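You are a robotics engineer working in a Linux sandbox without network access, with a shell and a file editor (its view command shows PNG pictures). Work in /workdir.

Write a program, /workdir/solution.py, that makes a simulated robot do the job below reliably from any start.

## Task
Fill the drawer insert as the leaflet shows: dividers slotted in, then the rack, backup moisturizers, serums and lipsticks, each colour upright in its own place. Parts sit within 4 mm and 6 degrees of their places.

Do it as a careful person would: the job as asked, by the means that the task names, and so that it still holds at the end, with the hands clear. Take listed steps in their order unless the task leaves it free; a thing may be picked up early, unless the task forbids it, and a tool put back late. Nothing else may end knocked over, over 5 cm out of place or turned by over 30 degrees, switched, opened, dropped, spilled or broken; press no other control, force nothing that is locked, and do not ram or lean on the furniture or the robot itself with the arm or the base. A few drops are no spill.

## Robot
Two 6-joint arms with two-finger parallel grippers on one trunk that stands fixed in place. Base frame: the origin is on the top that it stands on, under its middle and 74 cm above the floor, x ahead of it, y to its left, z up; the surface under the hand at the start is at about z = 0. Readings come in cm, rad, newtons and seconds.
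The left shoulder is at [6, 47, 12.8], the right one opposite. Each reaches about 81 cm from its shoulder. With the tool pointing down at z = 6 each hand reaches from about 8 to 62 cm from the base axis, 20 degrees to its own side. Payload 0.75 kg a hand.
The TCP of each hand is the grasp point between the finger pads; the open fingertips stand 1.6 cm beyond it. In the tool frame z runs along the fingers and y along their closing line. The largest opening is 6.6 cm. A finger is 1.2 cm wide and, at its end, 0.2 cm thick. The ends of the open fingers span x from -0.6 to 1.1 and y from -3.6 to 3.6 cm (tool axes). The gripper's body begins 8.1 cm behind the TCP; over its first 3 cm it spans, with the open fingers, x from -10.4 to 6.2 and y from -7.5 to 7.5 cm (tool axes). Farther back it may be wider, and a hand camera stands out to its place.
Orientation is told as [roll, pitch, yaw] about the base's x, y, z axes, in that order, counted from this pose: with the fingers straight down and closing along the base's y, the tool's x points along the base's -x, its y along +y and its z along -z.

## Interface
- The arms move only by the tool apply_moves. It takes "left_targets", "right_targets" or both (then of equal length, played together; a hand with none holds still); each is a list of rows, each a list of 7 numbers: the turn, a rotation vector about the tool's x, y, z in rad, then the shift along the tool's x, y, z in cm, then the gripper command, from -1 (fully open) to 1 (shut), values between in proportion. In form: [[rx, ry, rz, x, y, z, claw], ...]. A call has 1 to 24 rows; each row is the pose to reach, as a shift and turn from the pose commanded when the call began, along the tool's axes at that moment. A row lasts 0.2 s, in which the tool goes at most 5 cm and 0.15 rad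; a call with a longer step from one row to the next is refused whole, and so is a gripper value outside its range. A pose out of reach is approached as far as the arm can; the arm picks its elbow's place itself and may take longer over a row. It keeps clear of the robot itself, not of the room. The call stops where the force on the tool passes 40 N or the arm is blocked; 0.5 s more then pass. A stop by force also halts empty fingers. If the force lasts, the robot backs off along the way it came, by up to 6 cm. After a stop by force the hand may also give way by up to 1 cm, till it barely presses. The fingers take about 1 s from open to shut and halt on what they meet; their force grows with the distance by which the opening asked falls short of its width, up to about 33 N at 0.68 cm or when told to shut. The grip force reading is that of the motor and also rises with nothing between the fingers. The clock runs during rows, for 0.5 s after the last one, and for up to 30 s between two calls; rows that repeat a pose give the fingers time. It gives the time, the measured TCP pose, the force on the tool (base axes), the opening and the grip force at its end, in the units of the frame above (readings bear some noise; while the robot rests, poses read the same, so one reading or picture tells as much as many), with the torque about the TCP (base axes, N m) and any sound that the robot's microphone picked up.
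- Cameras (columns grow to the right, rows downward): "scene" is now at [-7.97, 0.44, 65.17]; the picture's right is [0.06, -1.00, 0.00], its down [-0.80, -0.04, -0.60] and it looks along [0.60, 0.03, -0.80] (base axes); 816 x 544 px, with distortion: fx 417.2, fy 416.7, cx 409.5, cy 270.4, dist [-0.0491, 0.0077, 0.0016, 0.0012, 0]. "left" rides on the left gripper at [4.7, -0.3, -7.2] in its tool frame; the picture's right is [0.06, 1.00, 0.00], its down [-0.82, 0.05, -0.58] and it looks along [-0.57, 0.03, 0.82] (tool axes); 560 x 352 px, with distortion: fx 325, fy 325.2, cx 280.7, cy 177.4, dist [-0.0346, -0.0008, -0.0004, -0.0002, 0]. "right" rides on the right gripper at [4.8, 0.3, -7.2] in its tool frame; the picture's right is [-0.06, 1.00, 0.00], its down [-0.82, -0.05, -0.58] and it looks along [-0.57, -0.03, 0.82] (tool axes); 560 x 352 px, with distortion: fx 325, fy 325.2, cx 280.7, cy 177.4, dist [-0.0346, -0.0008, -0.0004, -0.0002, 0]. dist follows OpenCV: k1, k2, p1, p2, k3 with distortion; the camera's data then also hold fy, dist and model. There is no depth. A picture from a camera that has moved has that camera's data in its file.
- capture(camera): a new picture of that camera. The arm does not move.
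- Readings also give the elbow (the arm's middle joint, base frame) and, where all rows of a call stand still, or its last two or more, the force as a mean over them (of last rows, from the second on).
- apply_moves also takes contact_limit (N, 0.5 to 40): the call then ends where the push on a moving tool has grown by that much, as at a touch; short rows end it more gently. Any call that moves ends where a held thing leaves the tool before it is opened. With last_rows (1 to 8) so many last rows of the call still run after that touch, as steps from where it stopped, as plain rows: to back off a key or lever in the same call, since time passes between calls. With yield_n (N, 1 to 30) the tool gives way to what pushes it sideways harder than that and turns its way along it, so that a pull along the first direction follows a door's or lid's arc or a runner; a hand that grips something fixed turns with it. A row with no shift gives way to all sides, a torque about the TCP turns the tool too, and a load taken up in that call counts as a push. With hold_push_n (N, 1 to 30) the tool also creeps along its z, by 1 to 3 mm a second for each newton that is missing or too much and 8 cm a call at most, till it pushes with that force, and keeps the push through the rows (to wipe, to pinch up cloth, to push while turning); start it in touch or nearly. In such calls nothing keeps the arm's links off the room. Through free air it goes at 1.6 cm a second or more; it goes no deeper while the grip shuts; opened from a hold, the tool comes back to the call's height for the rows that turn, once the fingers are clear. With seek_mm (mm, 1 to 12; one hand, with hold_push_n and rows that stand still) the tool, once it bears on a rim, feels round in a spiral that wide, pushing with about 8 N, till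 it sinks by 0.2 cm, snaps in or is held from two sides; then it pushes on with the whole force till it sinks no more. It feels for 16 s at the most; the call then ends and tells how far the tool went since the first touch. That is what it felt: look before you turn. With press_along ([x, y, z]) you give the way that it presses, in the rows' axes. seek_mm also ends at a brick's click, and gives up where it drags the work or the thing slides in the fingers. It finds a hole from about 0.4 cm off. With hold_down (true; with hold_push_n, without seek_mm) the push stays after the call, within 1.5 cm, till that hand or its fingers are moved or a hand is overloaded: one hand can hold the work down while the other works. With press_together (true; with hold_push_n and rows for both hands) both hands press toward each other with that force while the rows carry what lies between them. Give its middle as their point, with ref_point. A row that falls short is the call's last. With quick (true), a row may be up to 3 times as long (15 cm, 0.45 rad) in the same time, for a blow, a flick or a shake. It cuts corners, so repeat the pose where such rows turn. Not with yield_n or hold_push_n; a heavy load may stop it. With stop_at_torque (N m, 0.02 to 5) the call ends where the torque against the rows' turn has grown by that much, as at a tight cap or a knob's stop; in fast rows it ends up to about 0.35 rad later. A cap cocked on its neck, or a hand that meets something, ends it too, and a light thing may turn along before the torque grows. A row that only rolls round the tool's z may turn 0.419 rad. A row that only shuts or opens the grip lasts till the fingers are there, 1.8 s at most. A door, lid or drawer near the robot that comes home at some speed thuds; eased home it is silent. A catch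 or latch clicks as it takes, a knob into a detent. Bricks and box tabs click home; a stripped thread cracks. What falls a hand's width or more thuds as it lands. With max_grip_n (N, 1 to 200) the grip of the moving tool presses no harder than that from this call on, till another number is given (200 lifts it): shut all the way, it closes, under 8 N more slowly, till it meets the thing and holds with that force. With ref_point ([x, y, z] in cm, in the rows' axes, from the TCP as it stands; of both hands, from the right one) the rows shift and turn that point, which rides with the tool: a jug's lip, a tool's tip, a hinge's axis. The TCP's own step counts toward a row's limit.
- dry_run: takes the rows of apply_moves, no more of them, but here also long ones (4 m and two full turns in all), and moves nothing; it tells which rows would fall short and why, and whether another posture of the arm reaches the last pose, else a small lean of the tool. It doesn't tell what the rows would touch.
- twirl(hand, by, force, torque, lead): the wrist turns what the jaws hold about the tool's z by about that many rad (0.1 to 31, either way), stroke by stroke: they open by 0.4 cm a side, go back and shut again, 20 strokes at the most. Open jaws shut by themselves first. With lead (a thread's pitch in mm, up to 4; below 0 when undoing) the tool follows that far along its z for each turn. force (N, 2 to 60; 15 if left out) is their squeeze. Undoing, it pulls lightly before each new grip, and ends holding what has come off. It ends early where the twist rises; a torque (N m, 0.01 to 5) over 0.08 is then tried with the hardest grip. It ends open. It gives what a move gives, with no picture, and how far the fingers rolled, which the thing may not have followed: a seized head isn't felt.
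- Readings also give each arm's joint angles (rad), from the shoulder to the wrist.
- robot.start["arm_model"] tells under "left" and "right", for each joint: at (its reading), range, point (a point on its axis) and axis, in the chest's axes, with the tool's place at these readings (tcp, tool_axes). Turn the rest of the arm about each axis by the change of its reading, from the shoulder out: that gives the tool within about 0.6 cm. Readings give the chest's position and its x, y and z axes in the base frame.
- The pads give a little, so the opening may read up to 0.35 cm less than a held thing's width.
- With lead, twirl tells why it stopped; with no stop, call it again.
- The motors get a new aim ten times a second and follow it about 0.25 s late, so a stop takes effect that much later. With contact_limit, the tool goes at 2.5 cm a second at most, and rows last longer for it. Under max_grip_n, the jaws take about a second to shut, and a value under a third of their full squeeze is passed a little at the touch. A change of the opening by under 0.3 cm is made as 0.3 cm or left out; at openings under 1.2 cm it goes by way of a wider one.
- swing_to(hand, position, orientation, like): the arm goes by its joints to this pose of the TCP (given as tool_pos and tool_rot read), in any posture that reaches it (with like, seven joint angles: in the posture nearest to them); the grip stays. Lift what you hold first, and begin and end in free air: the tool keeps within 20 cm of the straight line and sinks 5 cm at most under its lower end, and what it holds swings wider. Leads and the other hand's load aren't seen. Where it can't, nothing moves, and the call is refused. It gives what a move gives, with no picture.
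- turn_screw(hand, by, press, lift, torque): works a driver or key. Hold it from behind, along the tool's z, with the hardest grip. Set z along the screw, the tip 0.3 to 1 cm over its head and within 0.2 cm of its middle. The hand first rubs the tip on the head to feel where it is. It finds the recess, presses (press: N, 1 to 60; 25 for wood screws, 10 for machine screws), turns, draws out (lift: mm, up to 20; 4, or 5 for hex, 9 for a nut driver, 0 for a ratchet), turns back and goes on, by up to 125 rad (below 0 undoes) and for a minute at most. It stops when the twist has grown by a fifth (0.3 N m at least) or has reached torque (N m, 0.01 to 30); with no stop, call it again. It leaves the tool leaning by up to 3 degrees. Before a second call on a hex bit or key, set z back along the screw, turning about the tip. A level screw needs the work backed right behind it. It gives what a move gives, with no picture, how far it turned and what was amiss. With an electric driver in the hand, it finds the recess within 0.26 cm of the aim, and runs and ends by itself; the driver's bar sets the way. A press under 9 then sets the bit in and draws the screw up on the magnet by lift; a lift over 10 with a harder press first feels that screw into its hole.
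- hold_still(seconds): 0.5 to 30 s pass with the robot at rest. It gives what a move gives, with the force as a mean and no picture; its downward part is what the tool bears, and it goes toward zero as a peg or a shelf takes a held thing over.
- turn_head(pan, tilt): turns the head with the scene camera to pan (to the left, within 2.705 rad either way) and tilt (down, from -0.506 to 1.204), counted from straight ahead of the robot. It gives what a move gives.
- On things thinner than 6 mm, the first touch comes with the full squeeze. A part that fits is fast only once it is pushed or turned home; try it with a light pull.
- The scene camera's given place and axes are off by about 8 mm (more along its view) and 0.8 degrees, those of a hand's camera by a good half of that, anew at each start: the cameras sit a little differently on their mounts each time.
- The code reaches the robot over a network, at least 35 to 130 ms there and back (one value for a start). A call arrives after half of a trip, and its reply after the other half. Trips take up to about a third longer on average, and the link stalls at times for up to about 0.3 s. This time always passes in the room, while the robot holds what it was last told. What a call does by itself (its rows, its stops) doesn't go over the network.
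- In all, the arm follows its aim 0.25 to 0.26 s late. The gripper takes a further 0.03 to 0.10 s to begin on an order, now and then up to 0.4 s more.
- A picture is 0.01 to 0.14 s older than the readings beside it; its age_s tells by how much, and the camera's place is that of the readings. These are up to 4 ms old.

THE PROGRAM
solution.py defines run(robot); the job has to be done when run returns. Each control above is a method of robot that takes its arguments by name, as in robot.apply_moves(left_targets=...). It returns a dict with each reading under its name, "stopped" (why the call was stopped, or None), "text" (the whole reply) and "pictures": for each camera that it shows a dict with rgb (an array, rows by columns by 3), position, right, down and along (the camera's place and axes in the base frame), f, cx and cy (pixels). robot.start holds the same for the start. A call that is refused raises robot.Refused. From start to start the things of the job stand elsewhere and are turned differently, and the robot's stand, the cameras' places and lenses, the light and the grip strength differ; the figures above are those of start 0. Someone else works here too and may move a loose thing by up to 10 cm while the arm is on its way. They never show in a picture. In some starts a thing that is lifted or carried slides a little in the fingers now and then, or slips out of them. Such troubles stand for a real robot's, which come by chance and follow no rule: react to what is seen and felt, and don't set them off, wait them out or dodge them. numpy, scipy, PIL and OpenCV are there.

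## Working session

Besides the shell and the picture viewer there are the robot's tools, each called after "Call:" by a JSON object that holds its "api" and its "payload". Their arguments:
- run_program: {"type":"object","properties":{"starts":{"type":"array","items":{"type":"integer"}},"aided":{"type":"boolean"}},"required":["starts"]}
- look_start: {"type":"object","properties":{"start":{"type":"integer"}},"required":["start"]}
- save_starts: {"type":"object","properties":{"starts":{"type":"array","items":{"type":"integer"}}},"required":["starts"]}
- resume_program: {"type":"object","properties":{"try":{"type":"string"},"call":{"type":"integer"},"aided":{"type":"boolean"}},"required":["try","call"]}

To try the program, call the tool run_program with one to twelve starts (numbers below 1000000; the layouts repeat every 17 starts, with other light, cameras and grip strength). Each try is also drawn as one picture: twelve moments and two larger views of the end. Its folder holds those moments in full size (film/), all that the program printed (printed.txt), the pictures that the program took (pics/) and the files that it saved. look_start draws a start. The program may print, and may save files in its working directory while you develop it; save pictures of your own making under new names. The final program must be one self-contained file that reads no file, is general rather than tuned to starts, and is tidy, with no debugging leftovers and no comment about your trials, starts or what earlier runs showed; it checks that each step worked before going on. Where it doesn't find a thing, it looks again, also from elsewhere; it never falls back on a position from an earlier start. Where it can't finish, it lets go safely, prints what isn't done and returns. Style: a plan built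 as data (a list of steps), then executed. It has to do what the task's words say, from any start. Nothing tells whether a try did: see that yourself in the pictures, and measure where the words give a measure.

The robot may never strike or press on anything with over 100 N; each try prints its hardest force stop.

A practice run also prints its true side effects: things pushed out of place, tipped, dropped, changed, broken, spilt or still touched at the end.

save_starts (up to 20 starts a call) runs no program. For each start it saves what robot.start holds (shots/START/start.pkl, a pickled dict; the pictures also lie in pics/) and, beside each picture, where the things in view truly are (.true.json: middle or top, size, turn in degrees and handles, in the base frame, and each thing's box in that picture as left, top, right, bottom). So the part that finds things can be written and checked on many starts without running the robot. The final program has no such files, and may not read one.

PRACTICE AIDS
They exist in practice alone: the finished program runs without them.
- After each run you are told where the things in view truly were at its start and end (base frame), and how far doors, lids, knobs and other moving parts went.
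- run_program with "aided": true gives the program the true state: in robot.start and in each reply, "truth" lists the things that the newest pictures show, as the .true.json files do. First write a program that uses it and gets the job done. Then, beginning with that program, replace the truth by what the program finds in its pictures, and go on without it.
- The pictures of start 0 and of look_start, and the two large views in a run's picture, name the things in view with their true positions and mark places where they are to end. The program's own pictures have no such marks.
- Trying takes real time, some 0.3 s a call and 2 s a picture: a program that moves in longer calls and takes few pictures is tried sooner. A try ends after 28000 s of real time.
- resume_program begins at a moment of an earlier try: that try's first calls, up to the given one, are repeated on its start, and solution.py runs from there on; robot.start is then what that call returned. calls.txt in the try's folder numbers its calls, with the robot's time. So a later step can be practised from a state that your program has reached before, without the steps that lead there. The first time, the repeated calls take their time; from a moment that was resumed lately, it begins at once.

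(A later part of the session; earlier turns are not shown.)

View /workdir/v/a.png

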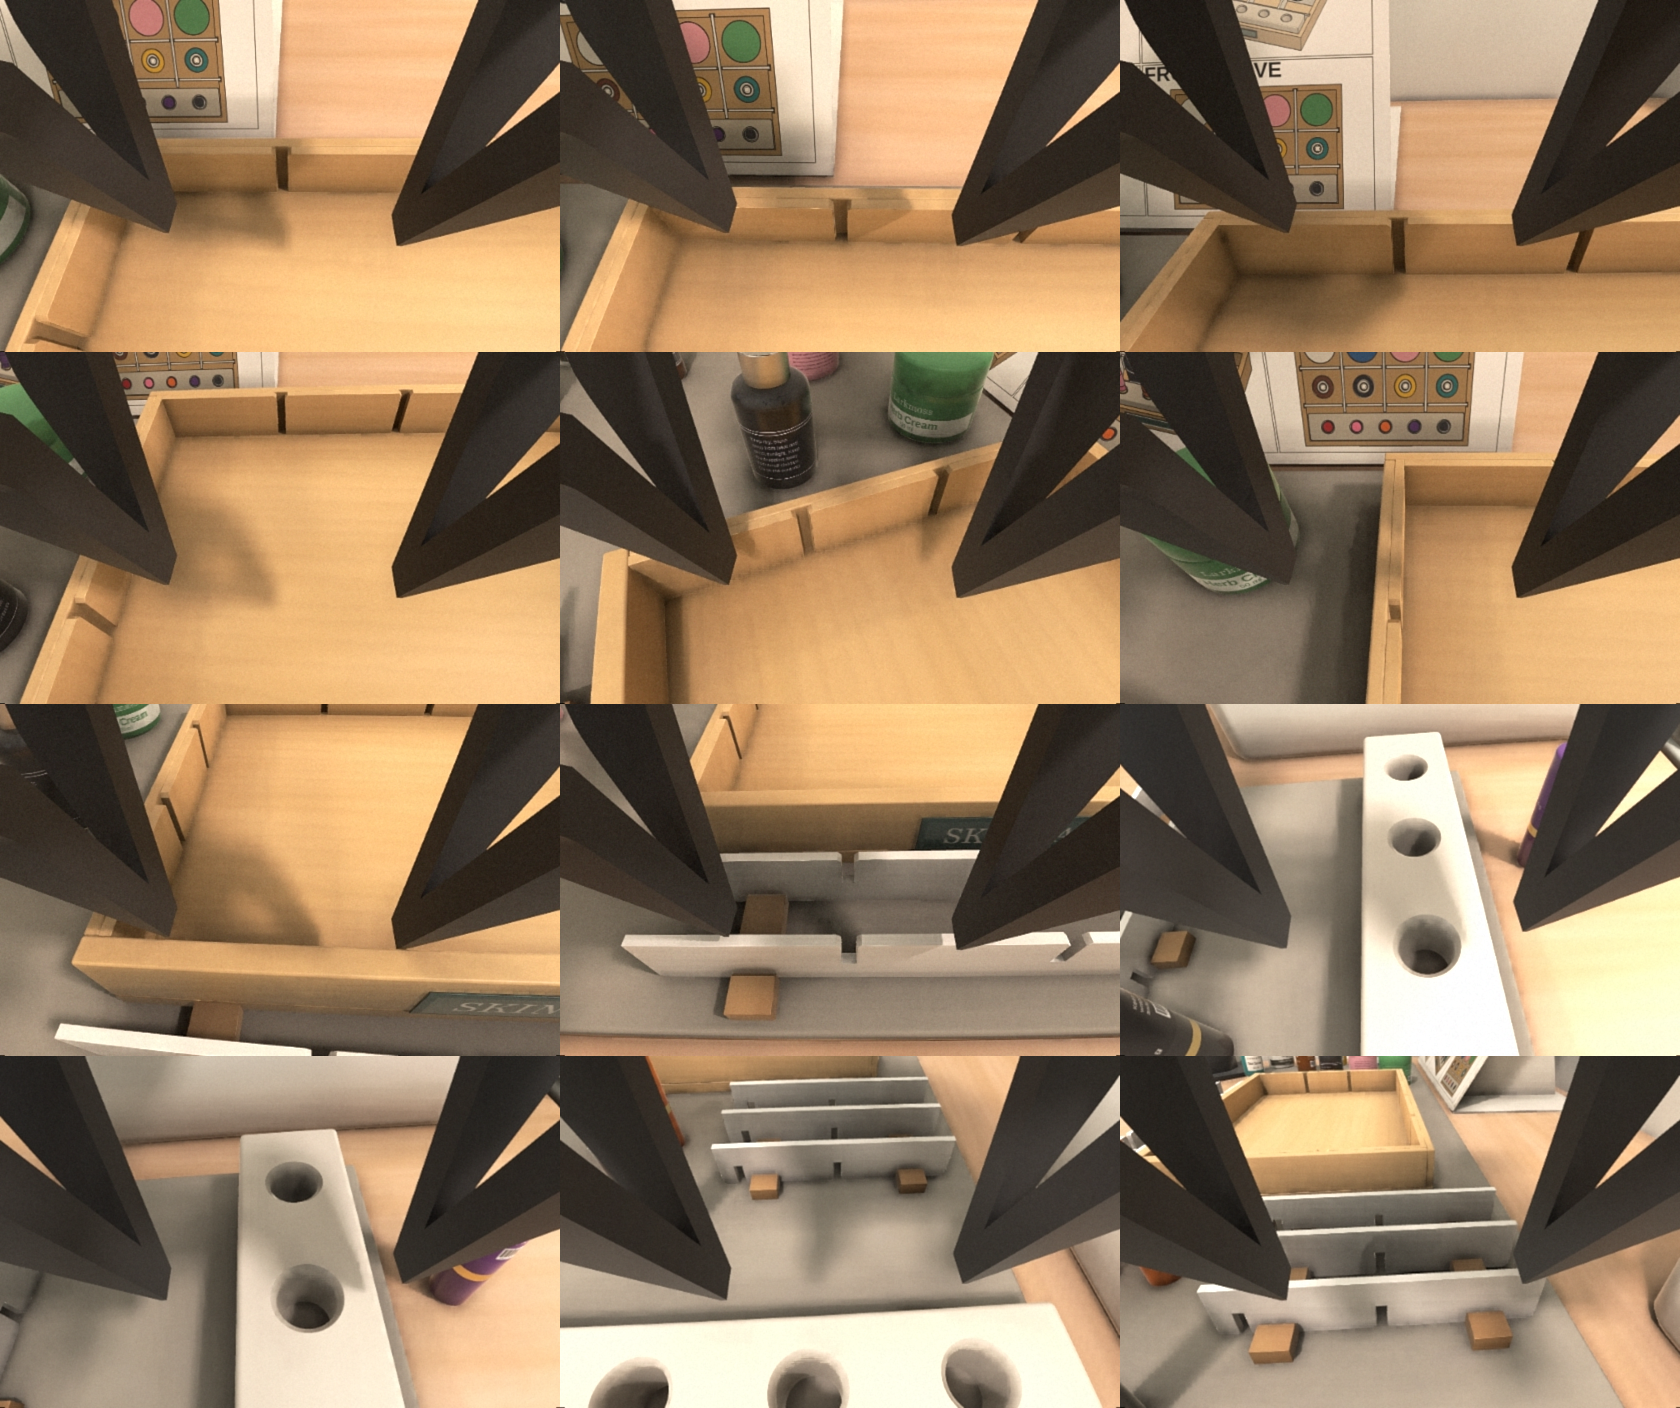

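View /workdir/v/b.png

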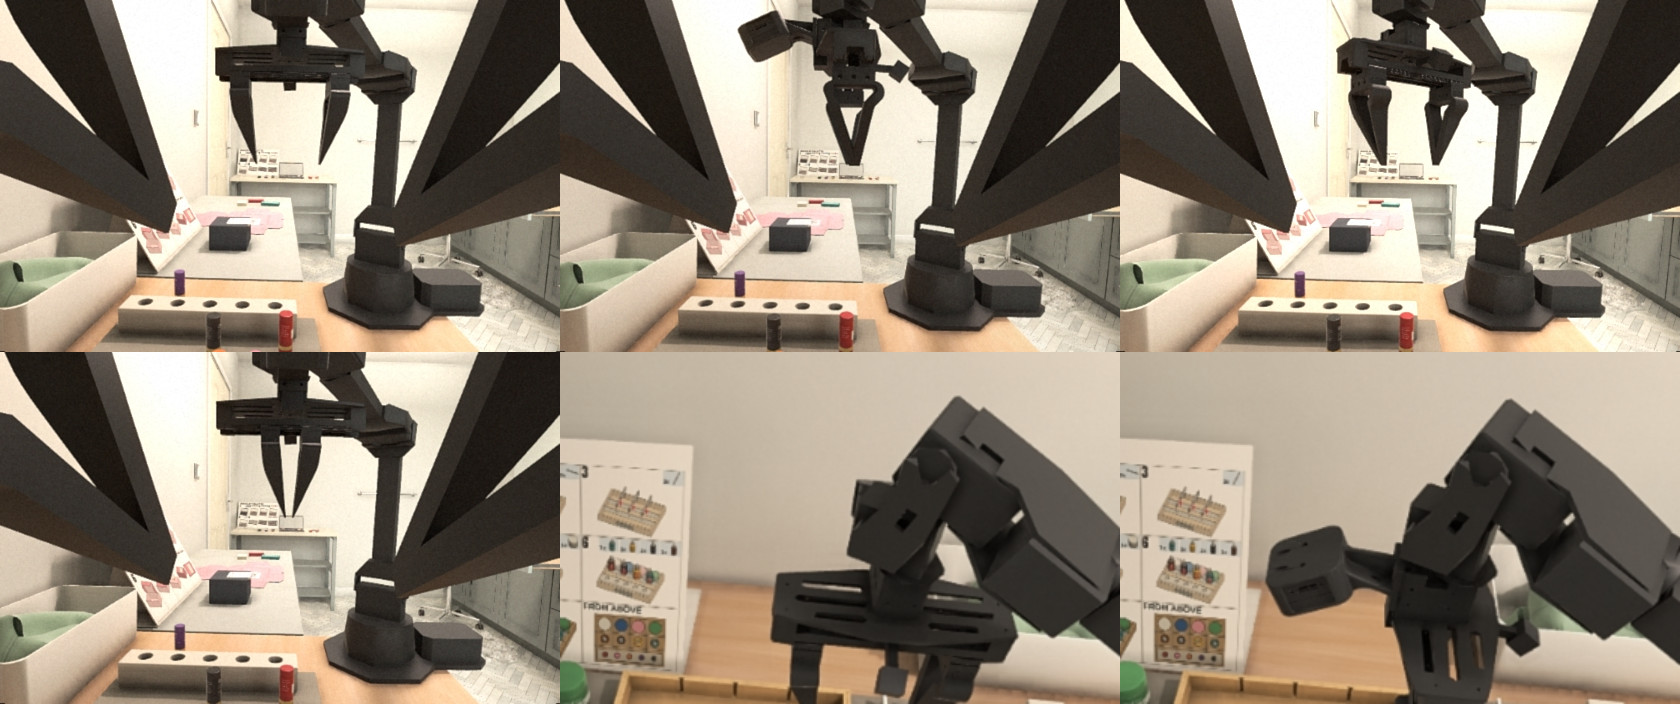

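```bash
cd /workdir
mkdir -p src; cat > src/a_geometry.py <<'EOF'
import cv2
import numpy as np
from scipy.spatial.transform import Rotation

# ----------------------------------------------------------------------------
# Poses (4 x 4 matrices, cm and rad)
# ----------------------------------------------------------------------------

UP = np.array([0.0, 0.0, 1.0])
TOOL_DOWN = np.diag([-1.0, 1.0, -1.0])


def rot_x(a):
    c, s = np.cos(a), np.sin(a)
    return np.array([[1.0, 0, 0], [0, c, -s], [0, s, c]])


def rot_y(a):
    c, s = np.cos(a), np.sin(a)
    return np.array([[c, 0, s], [0, 1.0, 0], [-s, 0, c]])


def rot_z(a):
    c, s = np.cos(a), np.sin(a)
    return np.array([[c, -s, 0], [s, c, 0], [0, 0, 1.0]])


def rot_exp(w):
    return cv2.Rodrigues(np.array(w, float))[0]


def rot_log(R):
    return Rotation.from_matrix(R).as_rotvec()


def pose(p=(0, 0, 0), R=None):
    T = np.eye(4)
    T[:3, 3] = p
    if R is not None:
        T[:3, :3] = R
    return T


def inverse(T):
    return pose(-T[:3, :3].T @ T[:3, 3], T[:3, :3].T)


def apply(T, points):
    return np.asarray(points, float) @ T[:3, :3].T + T[:3, 3]


def shifted(T, d):
    return pose(T[:3, 3] + d, T[:3, :3])


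def nudged(T, d):
    """T shifted by d[:3] and turned about its origin by d[3:], both in the outer axes."""
    return pose(T[:3, 3] + d[:3], rot_exp(d[3:]) @ T[:3, :3])


def offset(T, base):
    """The nudge that takes base to T."""
    return np.r_[T[:3, 3] - base[:3, 3], rot_log(T[:3, :3] @ base[:3, :3].T)]


def lever(r):
    """Carries a nudge over to a point that lies r from the first one."""
    M = np.eye(6)
    M[:3, 3:] = [[0, r[2], -r[1]], [-r[2], 0, r[0]], [r[1], -r[0], 0]]
    return M


def unit(v):
    v = np.asarray(v, float)
    return v / np.maximum(np.linalg.norm(v, axis=-1, keepdims=True), 1e-12)


def norm(v):
    return float(np.linalg.norm(v))


def wrap(a):
    return (a + np.pi) % (2 * np.pi) - np.pi


def heading(v):
    return float(np.arctan2(v[1], v[0]))


def angle_between(a, b):
    return float(np.arccos(np.clip(unit(a) @ unit(b), -1, 1)))


def turn_onto(a, b):
    """The shortest rotation that takes direction a to direction b."""
    axis = np.cross(a, b)
    if norm(axis) < 1e-9:
        axis = np.cross(a, [0.6, 0.8, 0.1])
    return rot_exp(unit(axis) * angle_between(a, b))


def spread(shift, turn):
    """A covariance of a nudge from its standard deviations."""
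    return np.diag(np.r_[np.ones(3) * shift, np.ones(3) * turn] ** 2)
EOF
cat > src/c_vision.py <<'EOF'
# ----------------------------------------------------------------------------
# Pictures, and fitting the models' edges to them
# ----------------------------------------------------------------------------


class View:
    """A picture and the pose of the camera that took it."""

    def __init__(self, camera, picture):
        self.camera = camera
        self.rgb = np.asarray(picture['rgb'], np.float32)
        self.smooth = cv2.GaussianBlur(self.rgb, (0, 0), 0.6)
        self.size = np.array(self.rgb.shape[1::-1])
        self.focal = np.array([picture['f'], picture.get('fy', picture['f'])], float)
        self.centre = np.array([picture['cx'], picture['cy']], float)
        self.dist = np.array(picture.get('dist', np.zeros(5)), float)
        u, _, vt = np.linalg.svd(np.array([picture[k] for k in ('right', 'down', 'along')], float).T)
        self.told = pose(picture['position'], u @ vt)
        self.T = self.told.copy()
        self.hidden = np.zeros(self.rgb.shape[:2], bool)

    def _bend(self, xy):
        k1, k2, p1, p2, k3 = self.dist
        x, y = xy[..., 0], xy[..., 1]
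        r2 = np.minimum(x * x + y * y, 3.0)
        k = 1 + r2 * (k1 + r2 * (k2 + r2 * k3))
        return np.stack([x * k + 2 * p1 * x * y + p2 * (r2 + 2 * x * x),
                         y * k + p1 * (r2 + 2 * y * y) + 2 * p2 * x * y], -1)

    def project(self, points):
        """Pixels and depths of points of the base frame."""
        c = (np.asarray(points, float) - self.T[:3, 3]) @ self.T[:3, :3]
        z = c[..., 2]
        return self._bend(c[..., :2] / np.maximum(z, 0.3)[..., None]) * self.focal + self.centre, z

    def rays(self, pixels):
        want = (np.asarray(pixels, float) - self.centre) / self.focal
        xy = want.copy()
        for _ in range(6):
            xy += want - self._bend(xy)
        return unit(np.concatenate([xy, np.ones_like(xy[..., :1])], -1)) @ self.T[:3, :3].T

    def shows(self, pixels, depth, margin=3):
        ok = (depth > 1) & np.all((pixels > margin) & (pixels < self.size - 1 - margin), -1)
        index = np.where(ok[..., None], pixels, 0).round().astype(int)
        return ok & ~self.hidden[index[..., 1], index[..., 0]]

    def sample(self, pixels, image=None):
        image = self.smooth if image is None else image
        flat = np.asarray(pixels, np.float32).reshape(-1, 2)
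        count = len(flat)
        flat = np.concatenate([flat, np.zeros((512 - count % 512, 2), np.float32)]).reshape(-1, 512, 2)
        out = cv2.remap(image, flat, None, cv2.INTER_LINEAR, borderMode=cv2.BORDER_REPLICATE)
        return out.reshape((-1,) + image.shape[2:])[:count].reshape(np.shape(pixels)[:-1] + image.shape[2:])


def _hit_boxes(boxes, origin, rays):
    inv = 1 / np.where(np.abs(rays) < 1e-9, 1e-9, rays)
    near = []
    far = np.inf
    for k in range(3):
        a = (boxes[:, k] - origin[k]) * inv[:, k, None]
        b = (boxes[:, k + 3] - origin[k]) * inv[:, k, None]
        near.append(np.minimum(a, b))
        far = np.minimum(far, np.maximum(a, b))
    enter = np.maximum(np.maximum(near[0], near[1]), near[2])
    enter = np.where((enter <= far) & (enter > 0), enter, np.inf)
    rows, first = np.arange(len(rays)), enter.argmin(1)
    axis = np.stack([n[rows, first] for n in near], 1).argmax(1)
    return enter[rows, first], first, np.eye(3)[axis] * -np.sign(rays)


def _hit_rounds(rounds, origin, rays):
    cx, cy, z0, z1, r0, r1 = rounds.T
    slope = (r1 - r0) / (z1 - z0)
    ox, oy, r = origin[0] - cx, origin[1] - cy, r0 + slope * (origin[2] - z0)
    dx, dy, dz = (rays[:, k, None] for k in range(3))
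    dz = np.where(np.abs(dz) < 1e-9, 1e-9, dz)
    a = dx * dx + dy * dy - (slope * dz) ** 2
    a = np.where(np.abs(a) < 1e-12, 1e-12, a)
    b = ox * dx + oy * dy - r * slope * dz
    disc = b * b - a * (ox * ox + oy * oy - r * r)
    side = (-b - np.sqrt(np.maximum(disc, 0))) / a
    z = origin[2] + side * dz
    side = np.where((disc > 0) & (side > 0) & (z >= z0) & (z <= z1), side, np.inf)
    cap = (np.where(dz < 0, z1, z0) - origin[2]) / dz
    inside = (ox + cap * dx) ** 2 + (oy + cap * dy) ** 2 <= np.where(dz < 0, r1, r0) ** 2
    cap = np.where(inside & (cap > 0), cap, np.inf)
    enter = np.minimum(side, cap)
    rows, first = np.arange(len(rays)), enter.argmin(1)
    depth = enter[rows, first]
    at = origin + rays * np.where(np.isfinite(depth), depth, 0)[:, None]
    outward = unit(np.c_[unit(at[:, :2] - rounds[first, :2]), -slope[first]])
    on_cap = cap[rows, first] < side[rows, first]
    return depth, first, np.where(on_cap[:, None], UP * -np.sign(dz), outward)


def cast(things, origin, rays):
    """What the rays meet first: distance, material, surface normal and the thing's index."""
    n = len(rays)
    depth, material = np.full(n, np.inf), np.full(n, MATERIAL['unknown'])
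    normal, owner = np.tile(UP, (n, 1)), np.full(n, -1)
    for index, thing in enumerate(things):
        shape, R = thing.shape, thing.T[:3, :3]
        to_middle = apply(thing.T, shape.middle) - origin
        near = np.flatnonzero(to_middle @ to_middle - (rays @ to_middle) ** 2 < shape.radius ** 2)
        if not len(near):
            continue
        local_origin, local = (origin - thing.T[:3, 3]) @ R, rays[near] @ R
        for solids, kinds, hit in ((shape.boxes, shape.box_materials, _hit_boxes),
                                   (shape.rounds, shape.round_materials, _hit_rounds)):
            if len(solids):
                t, which, n_local = hit(solids, local_origin, local)
                closer = t < depth[near]
                at = near[closer]
                depth[at], material[at], owner[at] = t[closer], kinds[which[closer]], index
                normal[at] = n_local[closer] @ R.T
    return depth, material, normal, owner


class Edges:
    """Points on the visible edges of a thing, each with the steps in the picture that may be it."""

    CHOICES = 4

    def __init__(self, view, thing, things, step=5.0):
        self.view, self.thing = view, thing
        eye = view.T[:3, 3]
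        points, tangents = thing.shape.outline(apply(inverse(thing.T), eye))
        pixels, depth = view.project(apply(thing.T, points))
        along = view.project(apply(thing.T, points + tangents))[0] - pixels
        length = np.linalg.norm(along, axis=1)
        keep = view.shows(pixels, depth) & (length > 0.25 * np.linalg.norm(tangents, axis=1) * view.focal[0] / np.maximum(depth, 1))
        keep &= np.diff(np.floor(np.cumsum(np.where(keep, np.minimum(length / step, 1), 0))), prepend=0) > 0
        index = np.flatnonzero(keep)
        pixels, across = pixels[index], unit(along[index]) @ [[0, 1.0], [-1.0, 0]]
        to_point = apply(thing.T, points[index]) - eye
        reach = np.linalg.norm(to_point, axis=1)
        rays = np.concatenate([unit(to_point), view.rays(pixels - 1.3 * across), view.rays(pixels + 1.3 * across)])
        t, material, normal, _ = (np.split(x, 3) for x in cast(things, eye, rays))
        differs = (material[1] != material[2]) | (np.sum(normal[1] * normal[2], 1) < 0.7)
        differs |= np.abs(np.minimum(t[1], 500) - np.minimum(t[2], 500)) > 1.0 + 0.02 * reach
        keep = (t[0] > reach - 0.06) & differs
        tone = [TONES[material[k]] + np.outer(SIDE_SHADE * (np.maximum(normal[k][:, 2], 0) - 1), [1, 0, 0]) for k in (1, 2)]
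        self.index, self.across = index[keep], across[keep]
        self.points = points[self.index]
        self.sides = np.stack([material[1], material[2]], 1)[keep]
        self.change = (tone[1] - tone[0])[keep]
        self.leeway = (TONE_SPREADS[material[1]] ** 2 + TONE_SPREADS[material[2]] ** 2)[keep]
        self.leeway[:, 0] += 0.02 * np.sum((normal[1] - normal[2]) ** 2, 1)[keep]

    def __len__(self):
        return len(self.points)

    def search(self, reach):
        """Finds the steps within reach pixels and how much each looks like the expected one."""
        view, n = self.view, len(self)
        pixels = view.project(apply(self.thing.T, self.points))[0]
        s = np.arange(-reach - 3, reach + 3.1, 0.5)
        line = pixels[:, None] + s[:, None] * self.across[:, None]
        along = (self.across @ [[0, 1.0], [-1.0, 0]])[:, None]
        profile = sum(view.sample(line + k * along) for k in (-2, -1, 0, 1, 2)) / 5
        slope = np.linalg.norm(profile[:, 7:-5] - profile[:, 5:-7], axis=2)
        change = tones(profile[:, 10:-2]) - tones(profile[:, 2:-10])
        leeway = self.leeway[:, None] + (0.25 * self.change[:, None]) ** 2
        miss = np.sum((change - self.change[:, None]) ** 2 / leeway, 2)
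        strength = np.sum((change / TONE_NOISE) ** 2, 2)
        weight = (1 + miss / 5) ** -4 * strength / (strength + 9) * slope ** 2 / (slope ** 2 + 9)
        before, at, after = slope[:, :-2], slope[:, 1:-1], slope[:, 2:]
        peak = (at > before) & (at >= after) & view.shows(line[:, 7:-7], np.full((n, 1), 9.0), 1)
        weight = np.where(peak, weight[:, 1:-1], 0)
        place = s[7:-7] + 0.25 * np.clip((before - after) / np.minimum(before - 2 * at + after, -1e-6), -1, 1)
        best = np.argsort(-weight, 1)[:, :self.CHOICES + reach // 8]
        self.weight = np.take_along_axis(weight, best, 1)
        self.found = np.take_along_axis(place, best, 1) + np.sum(pixels * self.across, 1)[:, None]

    def misses(self):
        """Distances to the steps found, and their change with a nudge of the thing and of the camera."""
        world = apply(self.thing.T, self.points)
        pixels = self.view.project(world + np.r_[np.zeros((1, 3)), np.eye(3) * 0.01][:, None])[0]
        level = np.sum(pixels * self.across, 2)
        grad = (level[1:] - level[0]).T / 0.01
        by_thing = np.c_[grad, np.cross(world - self.thing.T[:3, 3], grad)]
        by_camera = -np.c_[grad, np.cross(world - self.view.T[:3, 3], grad)]
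        return self.found - level[0][:, None], by_thing, by_camera

    def support(self, width=1.0):
        """For each point, how well the picture bears it out (0 to 1)."""
        if not len(self):
            return np.zeros(0)
        near = np.exp(-0.5 * (self.misses()[0] / width) ** 2)
        return np.max(np.minimum(self.weight * 4, 1) * near, 1)


EDGE_NOISE = 0.9
OUTLIER = 0.02


def _settle(miss, weight, J, start, info, mean, widths):
    """Robust least squares in which each point leans on the steps near it."""
    x, H = start, info
    for width in widths:
        r = miss - (J @ x)[:, None]
        p = weight * np.exp(-0.5 * (r / width) ** 2)
        p /= p.sum(1, keepdims=True) + OUTLIER
        noise = max(width, EDGE_NOISE) ** 2
        H = (J * p.sum(1)[:, None]).T @ J / noise + info
        x = x + np.linalg.solve(H, J.T @ np.sum(p * r, 1) / noise + info @ (mean - x))
    return x, H


def _merit(miss, weight, J, x, info, mean, width):
    r = miss[:, :, None] - (J @ x.T)[:, None]
    p = np.sum(weight[:, :, None] * np.exp(-0.5 * (r / width) ** 2), 1)
    return 0.5 * np.log1p(p / OUTLIER).sum(0) - 0.5 * np.sum((x - mean) @ info * (x - mean), 1)


def fit(pairs, things, free, rounds=3, step=5.0):
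    """Moves views and things till the things' edges lie on the pictures' edges.

    pairs: (view, thing) to match. free: (view or thing, covariance of its present pose).
    Returns the edges of the last round and the covariance of all free poses."""
    slots = {id(item): slice(6 * k, 6 * k + 6) for k, (item, _) in enumerate(free)}
    priors = [item.T.copy() for item, _ in free]
    size = 6 * len(free)
    prior_cov = np.zeros((size, size))
    for item, cov in free:
        prior_cov[slots[id(item)], slots[id(item)]] = cov
    info, cov = np.linalg.inv(prior_cov), prior_cov
    random = np.random.default_rng(0)
    edges = []

    def system():
        rows = [e.misses() for e in edges]
        J = np.zeros((sum(map(len, edges)), size))
        at = 0
        for e, (_, by_thing, by_camera) in zip(edges, rows):
            for item, part in ((e.thing, by_thing), (e.view, by_camera)):
                if id(item) in slots:
                    J[at:at + len(e), slots[id(item)]] = part
            at += len(e)
        return np.concatenate([r[0] for r in rows]), np.concatenate([e.weight for e in edges]), J

    for turn in range(rounds):
        edges = [e for e in (Edges(view, thing, things, step) for view, thing in pairs) if len(e)]
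        if not edges:
            break
        for e in edges:
            e.search(2)
        J = system()[2]
        doubt = np.sqrt(np.percentile(np.sum(J @ prior_cov * J, 1), 80)) * 0.25 ** turn
        for e in edges:
            e.search(int(np.clip(3 * doubt + 3, 4, 70)))
        miss, weight, J = system()
        mean = np.concatenate([offset(T, item.T) for T, (item, _) in zip(priors, free)])
        starts, width = [np.zeros(size)], float(np.clip(doubt, 1.2, 3.0))
        if doubt > 1.2:
            few = slice(None, None, max(1, len(J) // 300))
            tries = random.normal(size=(int(min(1500, 60 * doubt)), size)) @ np.linalg.cholesky(prior_cov).T * 0.35 ** turn
            width = max(1.5, 0.3 * doubt)
            order = np.argsort(-_merit(miss[few], weight[few], J[few], tries, info, mean, width))
            starts += list(tries[order[:int(min(12, 3 + doubt))]])
        widths = np.r_[np.geomspace(width, 0.8, 8), 0.7, 0.7]
        results = [_settle(miss, weight, J, x, info, mean, widths) for x in starts]
        x, H = results[int(np.argmax(_merit(miss, weight, J, np.array([r[0] for r in results]), info, mean, 0.8)))]
        cov = np.linalg.inv(H)
        for item, _ in free:
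            item.T = nudged(item.T, x[slots[id(item)]])
    return edges, cov
EOF
cat > src/b_models.py <<'EOF'
# ----------------------------------------------------------------------------
# What the things look like
# ----------------------------------------------------------------------------


def tones(rgb):
    """Log brightness, yellowness and redness: their differences don't depend on the light."""
    r, g, b = np.moveaxis(np.log(np.asarray(rgb, np.float32) + 12), -1, 0)
    return np.stack([(r + g + b) / 3, (r + g) / 2 - b, r - g], -1)


# Colour in neutral light, and how far its three tones stray.
COLOURS = {
    'unknown': ((150, 140, 130), (0.8, 0.4, 0.3)),
    'table': ((205, 165, 135), (0.18, 0.06, 0.04)),
    'mat': ((130, 128, 124), (0.2, 0.05, 0.03)),
    'wood': ((195, 158, 105), (0.12, 0.06, 0.04)),
    'groove': ((105, 80, 50), (0.45, 0.15, 0.08)),
    'label': ((45, 80, 72), (0.25, 0.1, 0.1)),
    'divider': ((220, 220, 220), (0.2, 0.06, 0.03)),
    'rack': ((220, 216, 206), (0.15, 0.05, 0.03)),
    'hole': ((130, 125, 118), (0.4, 0.12, 0.08)),
    'robot': ((42, 42, 44), (0.35, 0.12, 0.08)),
}
MATERIAL = {name: k for k, name in enumerate(COLOURS)}
TONES = tones([c for c, _ in COLOURS.values()]).astype(float)
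TONE_SPREADS = np.array([s for _, s in COLOURS.values()])
TONE_NOISE = np.array([0.025, 0.03, 0.025])
SIDE_SHADE = 0.3


class Shape:
    """A solid made of boxes (x, y and z ranges) and of cones that stand along z."""

    GRAIN = 0.12

    def __init__(self, boxes=(), rounds=()):
        self.boxes = np.array([[min(b[k]) for k in range(3)] + [max(b[k]) for k in range(3)] for b in boxes]).reshape(-1, 6)
        self.box_materials = np.array([MATERIAL[b[3]] for b in boxes], int)
        self.rounds = np.array([r[:6] for r in rounds], float).reshape(-1, 6)
        self.round_materials = np.array([MATERIAL[r[6]] for r in rounds], int)
        hulls = list(self.boxes) + [[x - max(a, b), y - max(a, b), z0, x + max(a, b), y + max(a, b), z1]
                                    for x, y, z0, z1, a, b in self.rounds]
        self.low, self.high = np.min(hulls, 0)[:3], np.max(hulls, 0)[3:]
        self.middle, self.radius = (self.low + self.high) / 2, norm(self.high - self.low) / 2
        self._fixed = None

    def _line(self, a, b):
        count = max(1, int(round(norm(b - a) / self.GRAIN)))
        t = (np.arange(count)[:, None] + 0.5) / count
        return a + t * (b - a), np.tile((b - a) / count, (count, 1))

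    def _sharp_edges(self):
        for box in self.boxes:
            corners = box.reshape(2, 3)
            for k in range(3):
                if corners[1, k] - corners[0, k] > 0.25:
                    for i, j in ((0, 0), (0, 1), (1, 0), (1, 1)):
                        a, b = corners.copy()
                        a[k - 1] = b[k - 1] = corners[i, k - 1]
                        a[k - 2] = b[k - 2] = corners[j, k - 2]
                        yield self._line(a, b)
        for x, y, z, r in sorted({(x, y, z, r) for x, y, *zr in self.rounds for z, r in zip(zr[:2], zr[2:])}):
            count = max(6, int(2 * np.pi * r / self.GRAIN))
            a = np.arange(count) * 2 * np.pi / count
            yield (np.c_[x + r * np.cos(a), y + r * np.sin(a), z + 0 * a],
                   np.c_[-np.sin(a), np.cos(a), 0 * a] * 2 * np.pi * r / count)

    def outline(self, eye):
        """Points on all edges and on the flanks as seen from eye, and the step along each."""
        if self._fixed is None:
            self._fixed = tuple(np.concatenate(x) for x in zip(*self._sharp_edges()))
        parts = [self._fixed]
        for x, y, z0, z1, r0, r1 in self.rounds:
            level = (r0 + (r1 - r0) * (eye[2] - z0) / (z1 - z0)) / max(np.hypot(eye[0] - x, eye[1] - y), 1e-6)
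            if abs(level) < 1 and z1 - z0 > 0.1:
                for a in heading(eye - [x, y, 0]) + np.array([1, -1]) * np.arccos(level):
                    out = np.array([np.cos(a), np.sin(a), 0])
                    parts.append(self._line([x, y, z0] + out * (r0 + 0.004), [x, y, z1] + out * (r1 + 0.004)))
        return tuple(np.concatenate(x) for x in zip(*parts))


class Thing:
    def __init__(self, name, shape, T=None):
        self.name, self.shape, self.T = name, shape, T
EOF
cat > dev/lib.py <<'EOF'
import glob,os,pickle,sys,time,json
_src=''
for _f in sorted(glob.glob('/workdir/src/*.py')): exec(compile(open(_f).read(),_f,'exec'))
np.set_printoptions(precision=3,suppress=True,linewidth=170)
def draw(view,edges,scale=2,flip=None,crop=None):
    im=np.ascontiguousarray(np.clip(view.rgb[...,::-1],0,255).astype(np.uint8))
    im=cv2.resize(im,None,fx=scale,fy=scale,interpolation=cv2.INTER_CUBIC)
    for e in edges:
        if e.view is not view: continue
        px=view.project(apply(e.thing.T,e.points))[0]; s=e.support() if hasattr(e,'weight') else np.ones(len(px))
        for p,k in zip(px,s):
            cv2.circle(im,tuple(int(v) for v in np.round(((p+.5)*scale-.5)*16)),10 if scale<3 else 18,(0,255,0) if k>.4 else (0,0,255),-1,cv2.LINE_AA,4)
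    if crop is not None: im=im[int(crop[1]*scale):int(crop[3]*scale),int(crop[0]*scale):int(crop[2]*scale)]
    if view.camera!='scene' if flip is None else flip: im=im[::-1,::-1]
    return np.ascontiguousarray(im)
def tile(ims,cols,out):
    ims=list(ims);H=max(i.shape[0] for i in ims);W=max(i.shape[1] for i in ims)
    ims=[np.pad(i,((0,H-i.shape[0]),(0,W-i.shape[1]),(0,0))) for i in ims]
    while len(ims)%cols: ims.append(ims[0]*0)
    cv2.imwrite(out,np.vstack([np.hstack(ims[i:i+cols]) for i in range(0,len(ims),cols)]))
EOF
cat > dev/calib_insert.py <<'EOF'
exec(open('/workdir/dev/lib.py').read())
PAR=dict(X=10.3,Y=14.9,H=3.7,xi=9.3,xf=-9.3,yi=13.9,floor=.5,g1=-3.1,g2=3.1,gy=7.0,gw=.27,gd=.5,lw=4.5,l0=1.,l1=2.8,ch=.12)
def insert_shape(P):
    X,Y,H,xi,xf,yi,fl,g1,g2,gy,gw,gd,lw,l0,l1,ch=[P[k] for k in PAR]
    b=[((xf,xi),(-yi,yi),(0,fl),'wood'),((-X,xf),(-Y,Y),(0,H),'wood'),((xi,X),(-Y,Y),(0,H),'wood')]
    b+=[((-X,X),(s*yi,s*Y),(0,H),'wood') for s in(1,-1)]
    e=.004
    for w,z in((gw,(fl,H-.15)),(gw+ch,(H-.15,H+e))):
        b+=[((g-w,g+w),(s*(yi-e),s*(yi+gd)),z,'groove') for g in(g1,g2) for s in(1,-1)]
        b+=[((xi-e,xi+gd),(g-w,g+w),z,'groove') for g in(-gy,0,gy)]
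    b+=[((-X-.03,-X),(-lw,lw),(l0,l1),'label')]
    return Shape(b)
GROUND=Thing('table',Shape([((-12,68),(-58,62),(-3,0),'table'),((18.5,50.5),(-38,47),(0,.9),'mat')]),pose())
def dark_mask(v):
    t=tones(cv2.GaussianBlur(v.rgb,(0,0),1.5)); ref=np.percentile(t[...,0],85)
    m=((t[...,0]<ref-.75)).astype(np.uint8); m=cv2.morphologyEx(m,cv2.MORPH_OPEN,np.ones((11,11)))
    n,lab=cv2.connectedComponents(m); keep=np.isin(lab,[l for l in(lab[330,110],lab[330,450],lab[200,10],lab[200,550]) if l])
    return cv2.dilate(keep.astype(np.uint8),np.ones((9,9)))>0
if __name__=='__main__':
    ins=Thing('insert',insert_shape(PAR),pose((39.7,5.4,.9)))
    log=pickle.load(open('runs/004_start1/log.pkl','rb'))
    ims=[]
    for e in [e for e in log if e['name']=='insert'][1::11]:
        v=View(e['cam'],e['pic']); v.hidden=dark_mask(v); t=time.time()
        ed,cov=fit([(v,ins)],[GROUND,ins],[(v,spread(.7,.04))],rounds=4)
        print(time.time()-t,offset(v.T,v.told),len(ed[0]),ed[0].support().mean())
        ims.append(draw(v,ed,1.5))
    tile(ims,2,'v/a.png')
EOF
python3 dev/calib_insert.py
```

```text
0.35810160636901855 [-0.442 -0.592  0.321 -0.002  0.005  0.077] 469 0.47132609992483604
0.2550053596496582 [ 0.036 -0.426  0.805  0.003  0.033  0.061] 546 0.4446750814096051
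0.21173810958862305 [ 0.685  0.682 -0.844 -0.008  0.019 -0.051] 475 0.4427505573801202
0.3235304355621338 [-0.279  0.812 -0.427 -0.026  0.009 -0.05 ] 575 0.4680087719142566
```

View /workdir/v/a.png

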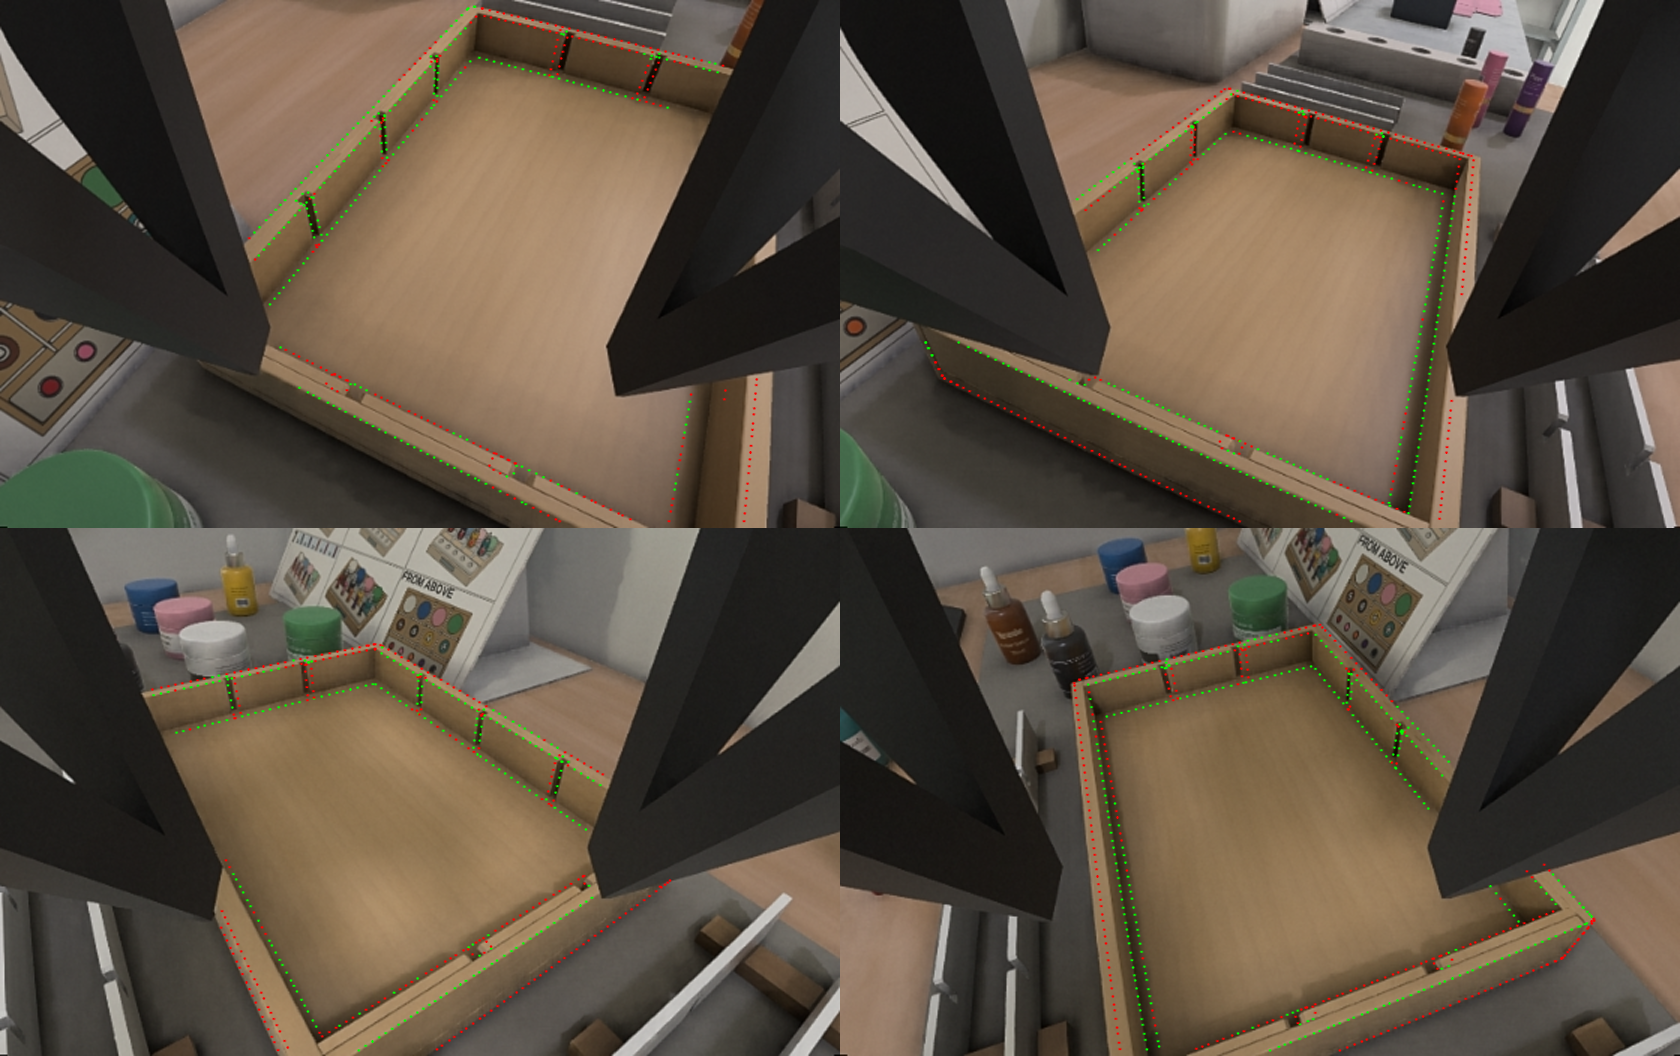

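```bash
cd /workdir; cat > dev/bundle.py <<'EOF'
exec(open('/workdir/dev/lib.py').read())
def bundle(P,sig,build,items,iters=8,widths=(3,2.5,2,1.5,1.2,1,.8,.8),verbose=True,step=4):
    """items: (view, thing, things, free_item, cov). build(P)->Shape. shared params P; the free item (view or thing) has 6 dof."""
    P0=dict(P);keys=[k for k in P if sig.get(k,.3)>0];n=len(keys)
    for it in range(iters):
        w=widths[min(it,len(widths)-1)]
        S=build(P); D=[build({**P,k:P[k]+1e-5}) for k in keys]
        A=np.diag([1/sig.get(k,.3)**2 for k in keys]);b=A@np.array([P0[k]-P[k] for k in keys]);back=[];sup=[]
        for v,th,things,fr,cov,T0 in items:
            th.shape=S
            e=Edges(v,th,things,step)
            if len(e)<10: continue
            e.search(int(3*w+2)); miss,Jt,Jc=e.misses(); J=Jc if fr is v else Jt
            eye=apply(inverse(th.T),v.T[:3,3]);base=S.outline(eye)[0]
            Jp=np.zeros((len(e),n))
            for k,Sk in enumerate(D):
                o=Sk.outline(eye)[0]
                if len(o)==len(base): Jp[:,k]=np.sum(((o-base)[e.index]/1e-5)@th.T[:3,:3].T*Jt[:,:3],1)
            p=e.weight*np.exp(-.5*(miss/w)**2);p/=p.sum(1,keepdims=True)+OUTLIER
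            W=p.sum(1);r=(p*miss).sum(1);info=np.linalg.inv(cov)
            H=(J*W[:,None]).T@J+info;g=J.T@r+info@offset(T0,fr.T);C=(J*W[:,None]).T@Jp;Hi=np.linalg.inv(H)
            A+=(Jp*W[:,None]).T@Jp-C.T@Hi@C;b+=Jp.T@r-C.T@Hi@g;back.append((fr,Hi,g,C));sup.append(e.support().mean())
        d=np.linalg.solve(A,b)*1.3
        for k,x in zip(keys,d): P[k]+=x
        for fr,Hi,g,C in back: fr.T=nudged(fr.T,Hi@(g-C@d))
        if verbose and (it==iters-1): print(it,round(np.mean(sup),3),{k:round(float(P[k]),3) for k in keys})
    return P
EOF
cat > dev/calib_insert2.py <<'EOF'
__name__='x'
exec(open('/workdir/dev/calib_insert.py').read());exec(open('/workdir/dev/bundle.py').read())
P=dict(PAR);P.update(g1=-3.6,g2=2.7,xi=9.2,xf=-9.3,yi=13.85)
ins=Thing('insert',insert_shape(P),pose((39.7,5.4,.9)))
items=[]
for s in(1,3,5):
    for e in [e for e in pickle.load(open(f'runs/004_start{s}/log.pkl','rb')) if e['name']=='insert'][::3]:
        v=View(e['cam'],e['pic']); v.hidden=dark_mask(v); items.append((v,ins,[GROUND,ins],v,spread(.7,.04),v.told))
for rep in range(3):
    for it in items:
        v=it[0];v.T=v.told.copy();fit([(v,ins)],[GROUND,ins],[(v,spread(.7,.04))],rounds=3)
    P=bundle(P,dict(Y=0,X=.04,H=.04),insert_shape,items,iters=10)
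    ins.shape=insert_shape(P)
ims=[]
for it in items[2::12]:
    v=it[0];ed,_=fit([(v,ins)],[GROUND,ins],[(v,spread(.1,.004))],rounds=1);ims.append(draw(v,ed,1.5))
tile(ims,2,'v/a.png')
EOF
time python3 dev/calib_insert2.py
```

```text
9 0.453 {'X': 10.24, 'H': 3.592, 'xi': 9.378, 'xf': -9.042, 'yi': 13.797, 'floor': 0.762, 'g1': -3.289, 'g2': 2.66, 'gy': 7.089, 'gw': 0.27, 'gd': 0.565, 'lw': 4.811, 'l0': 0.773, 'l1': 2.832, 'ch': 0.12}
9 0.464 {'X': 10.24, 'H': 3.576, 'xi': 9.386, 'xf': -9.023, 'yi': 13.799, 'floor': 0.784, 'g1': -3.287, 'g2': 2.676, 'gy': 7.089, 'gw': 0.27, 'gd': 0.595, 'lw': 4.818, 'l0': 0.76, 'l1': 2.816, 'ch': 0.12}
9 0.461 {'X': 10.247, 'H': 3.568, 'xi': 9.382, 'xf': -9.029, 'yi': 13.795, 'floor': 0.779, 'g1': -3.292, 'g2': 2.672, 'gy': 7.087, 'gw': 0.27, 'gd': 0.599, 'lw': 4.819, 'l0': 0.755, 'l1': 2.808, 'ch': 0.12}
real	0m43.516s
user	0m59.807s
sys	0m3.324s
```

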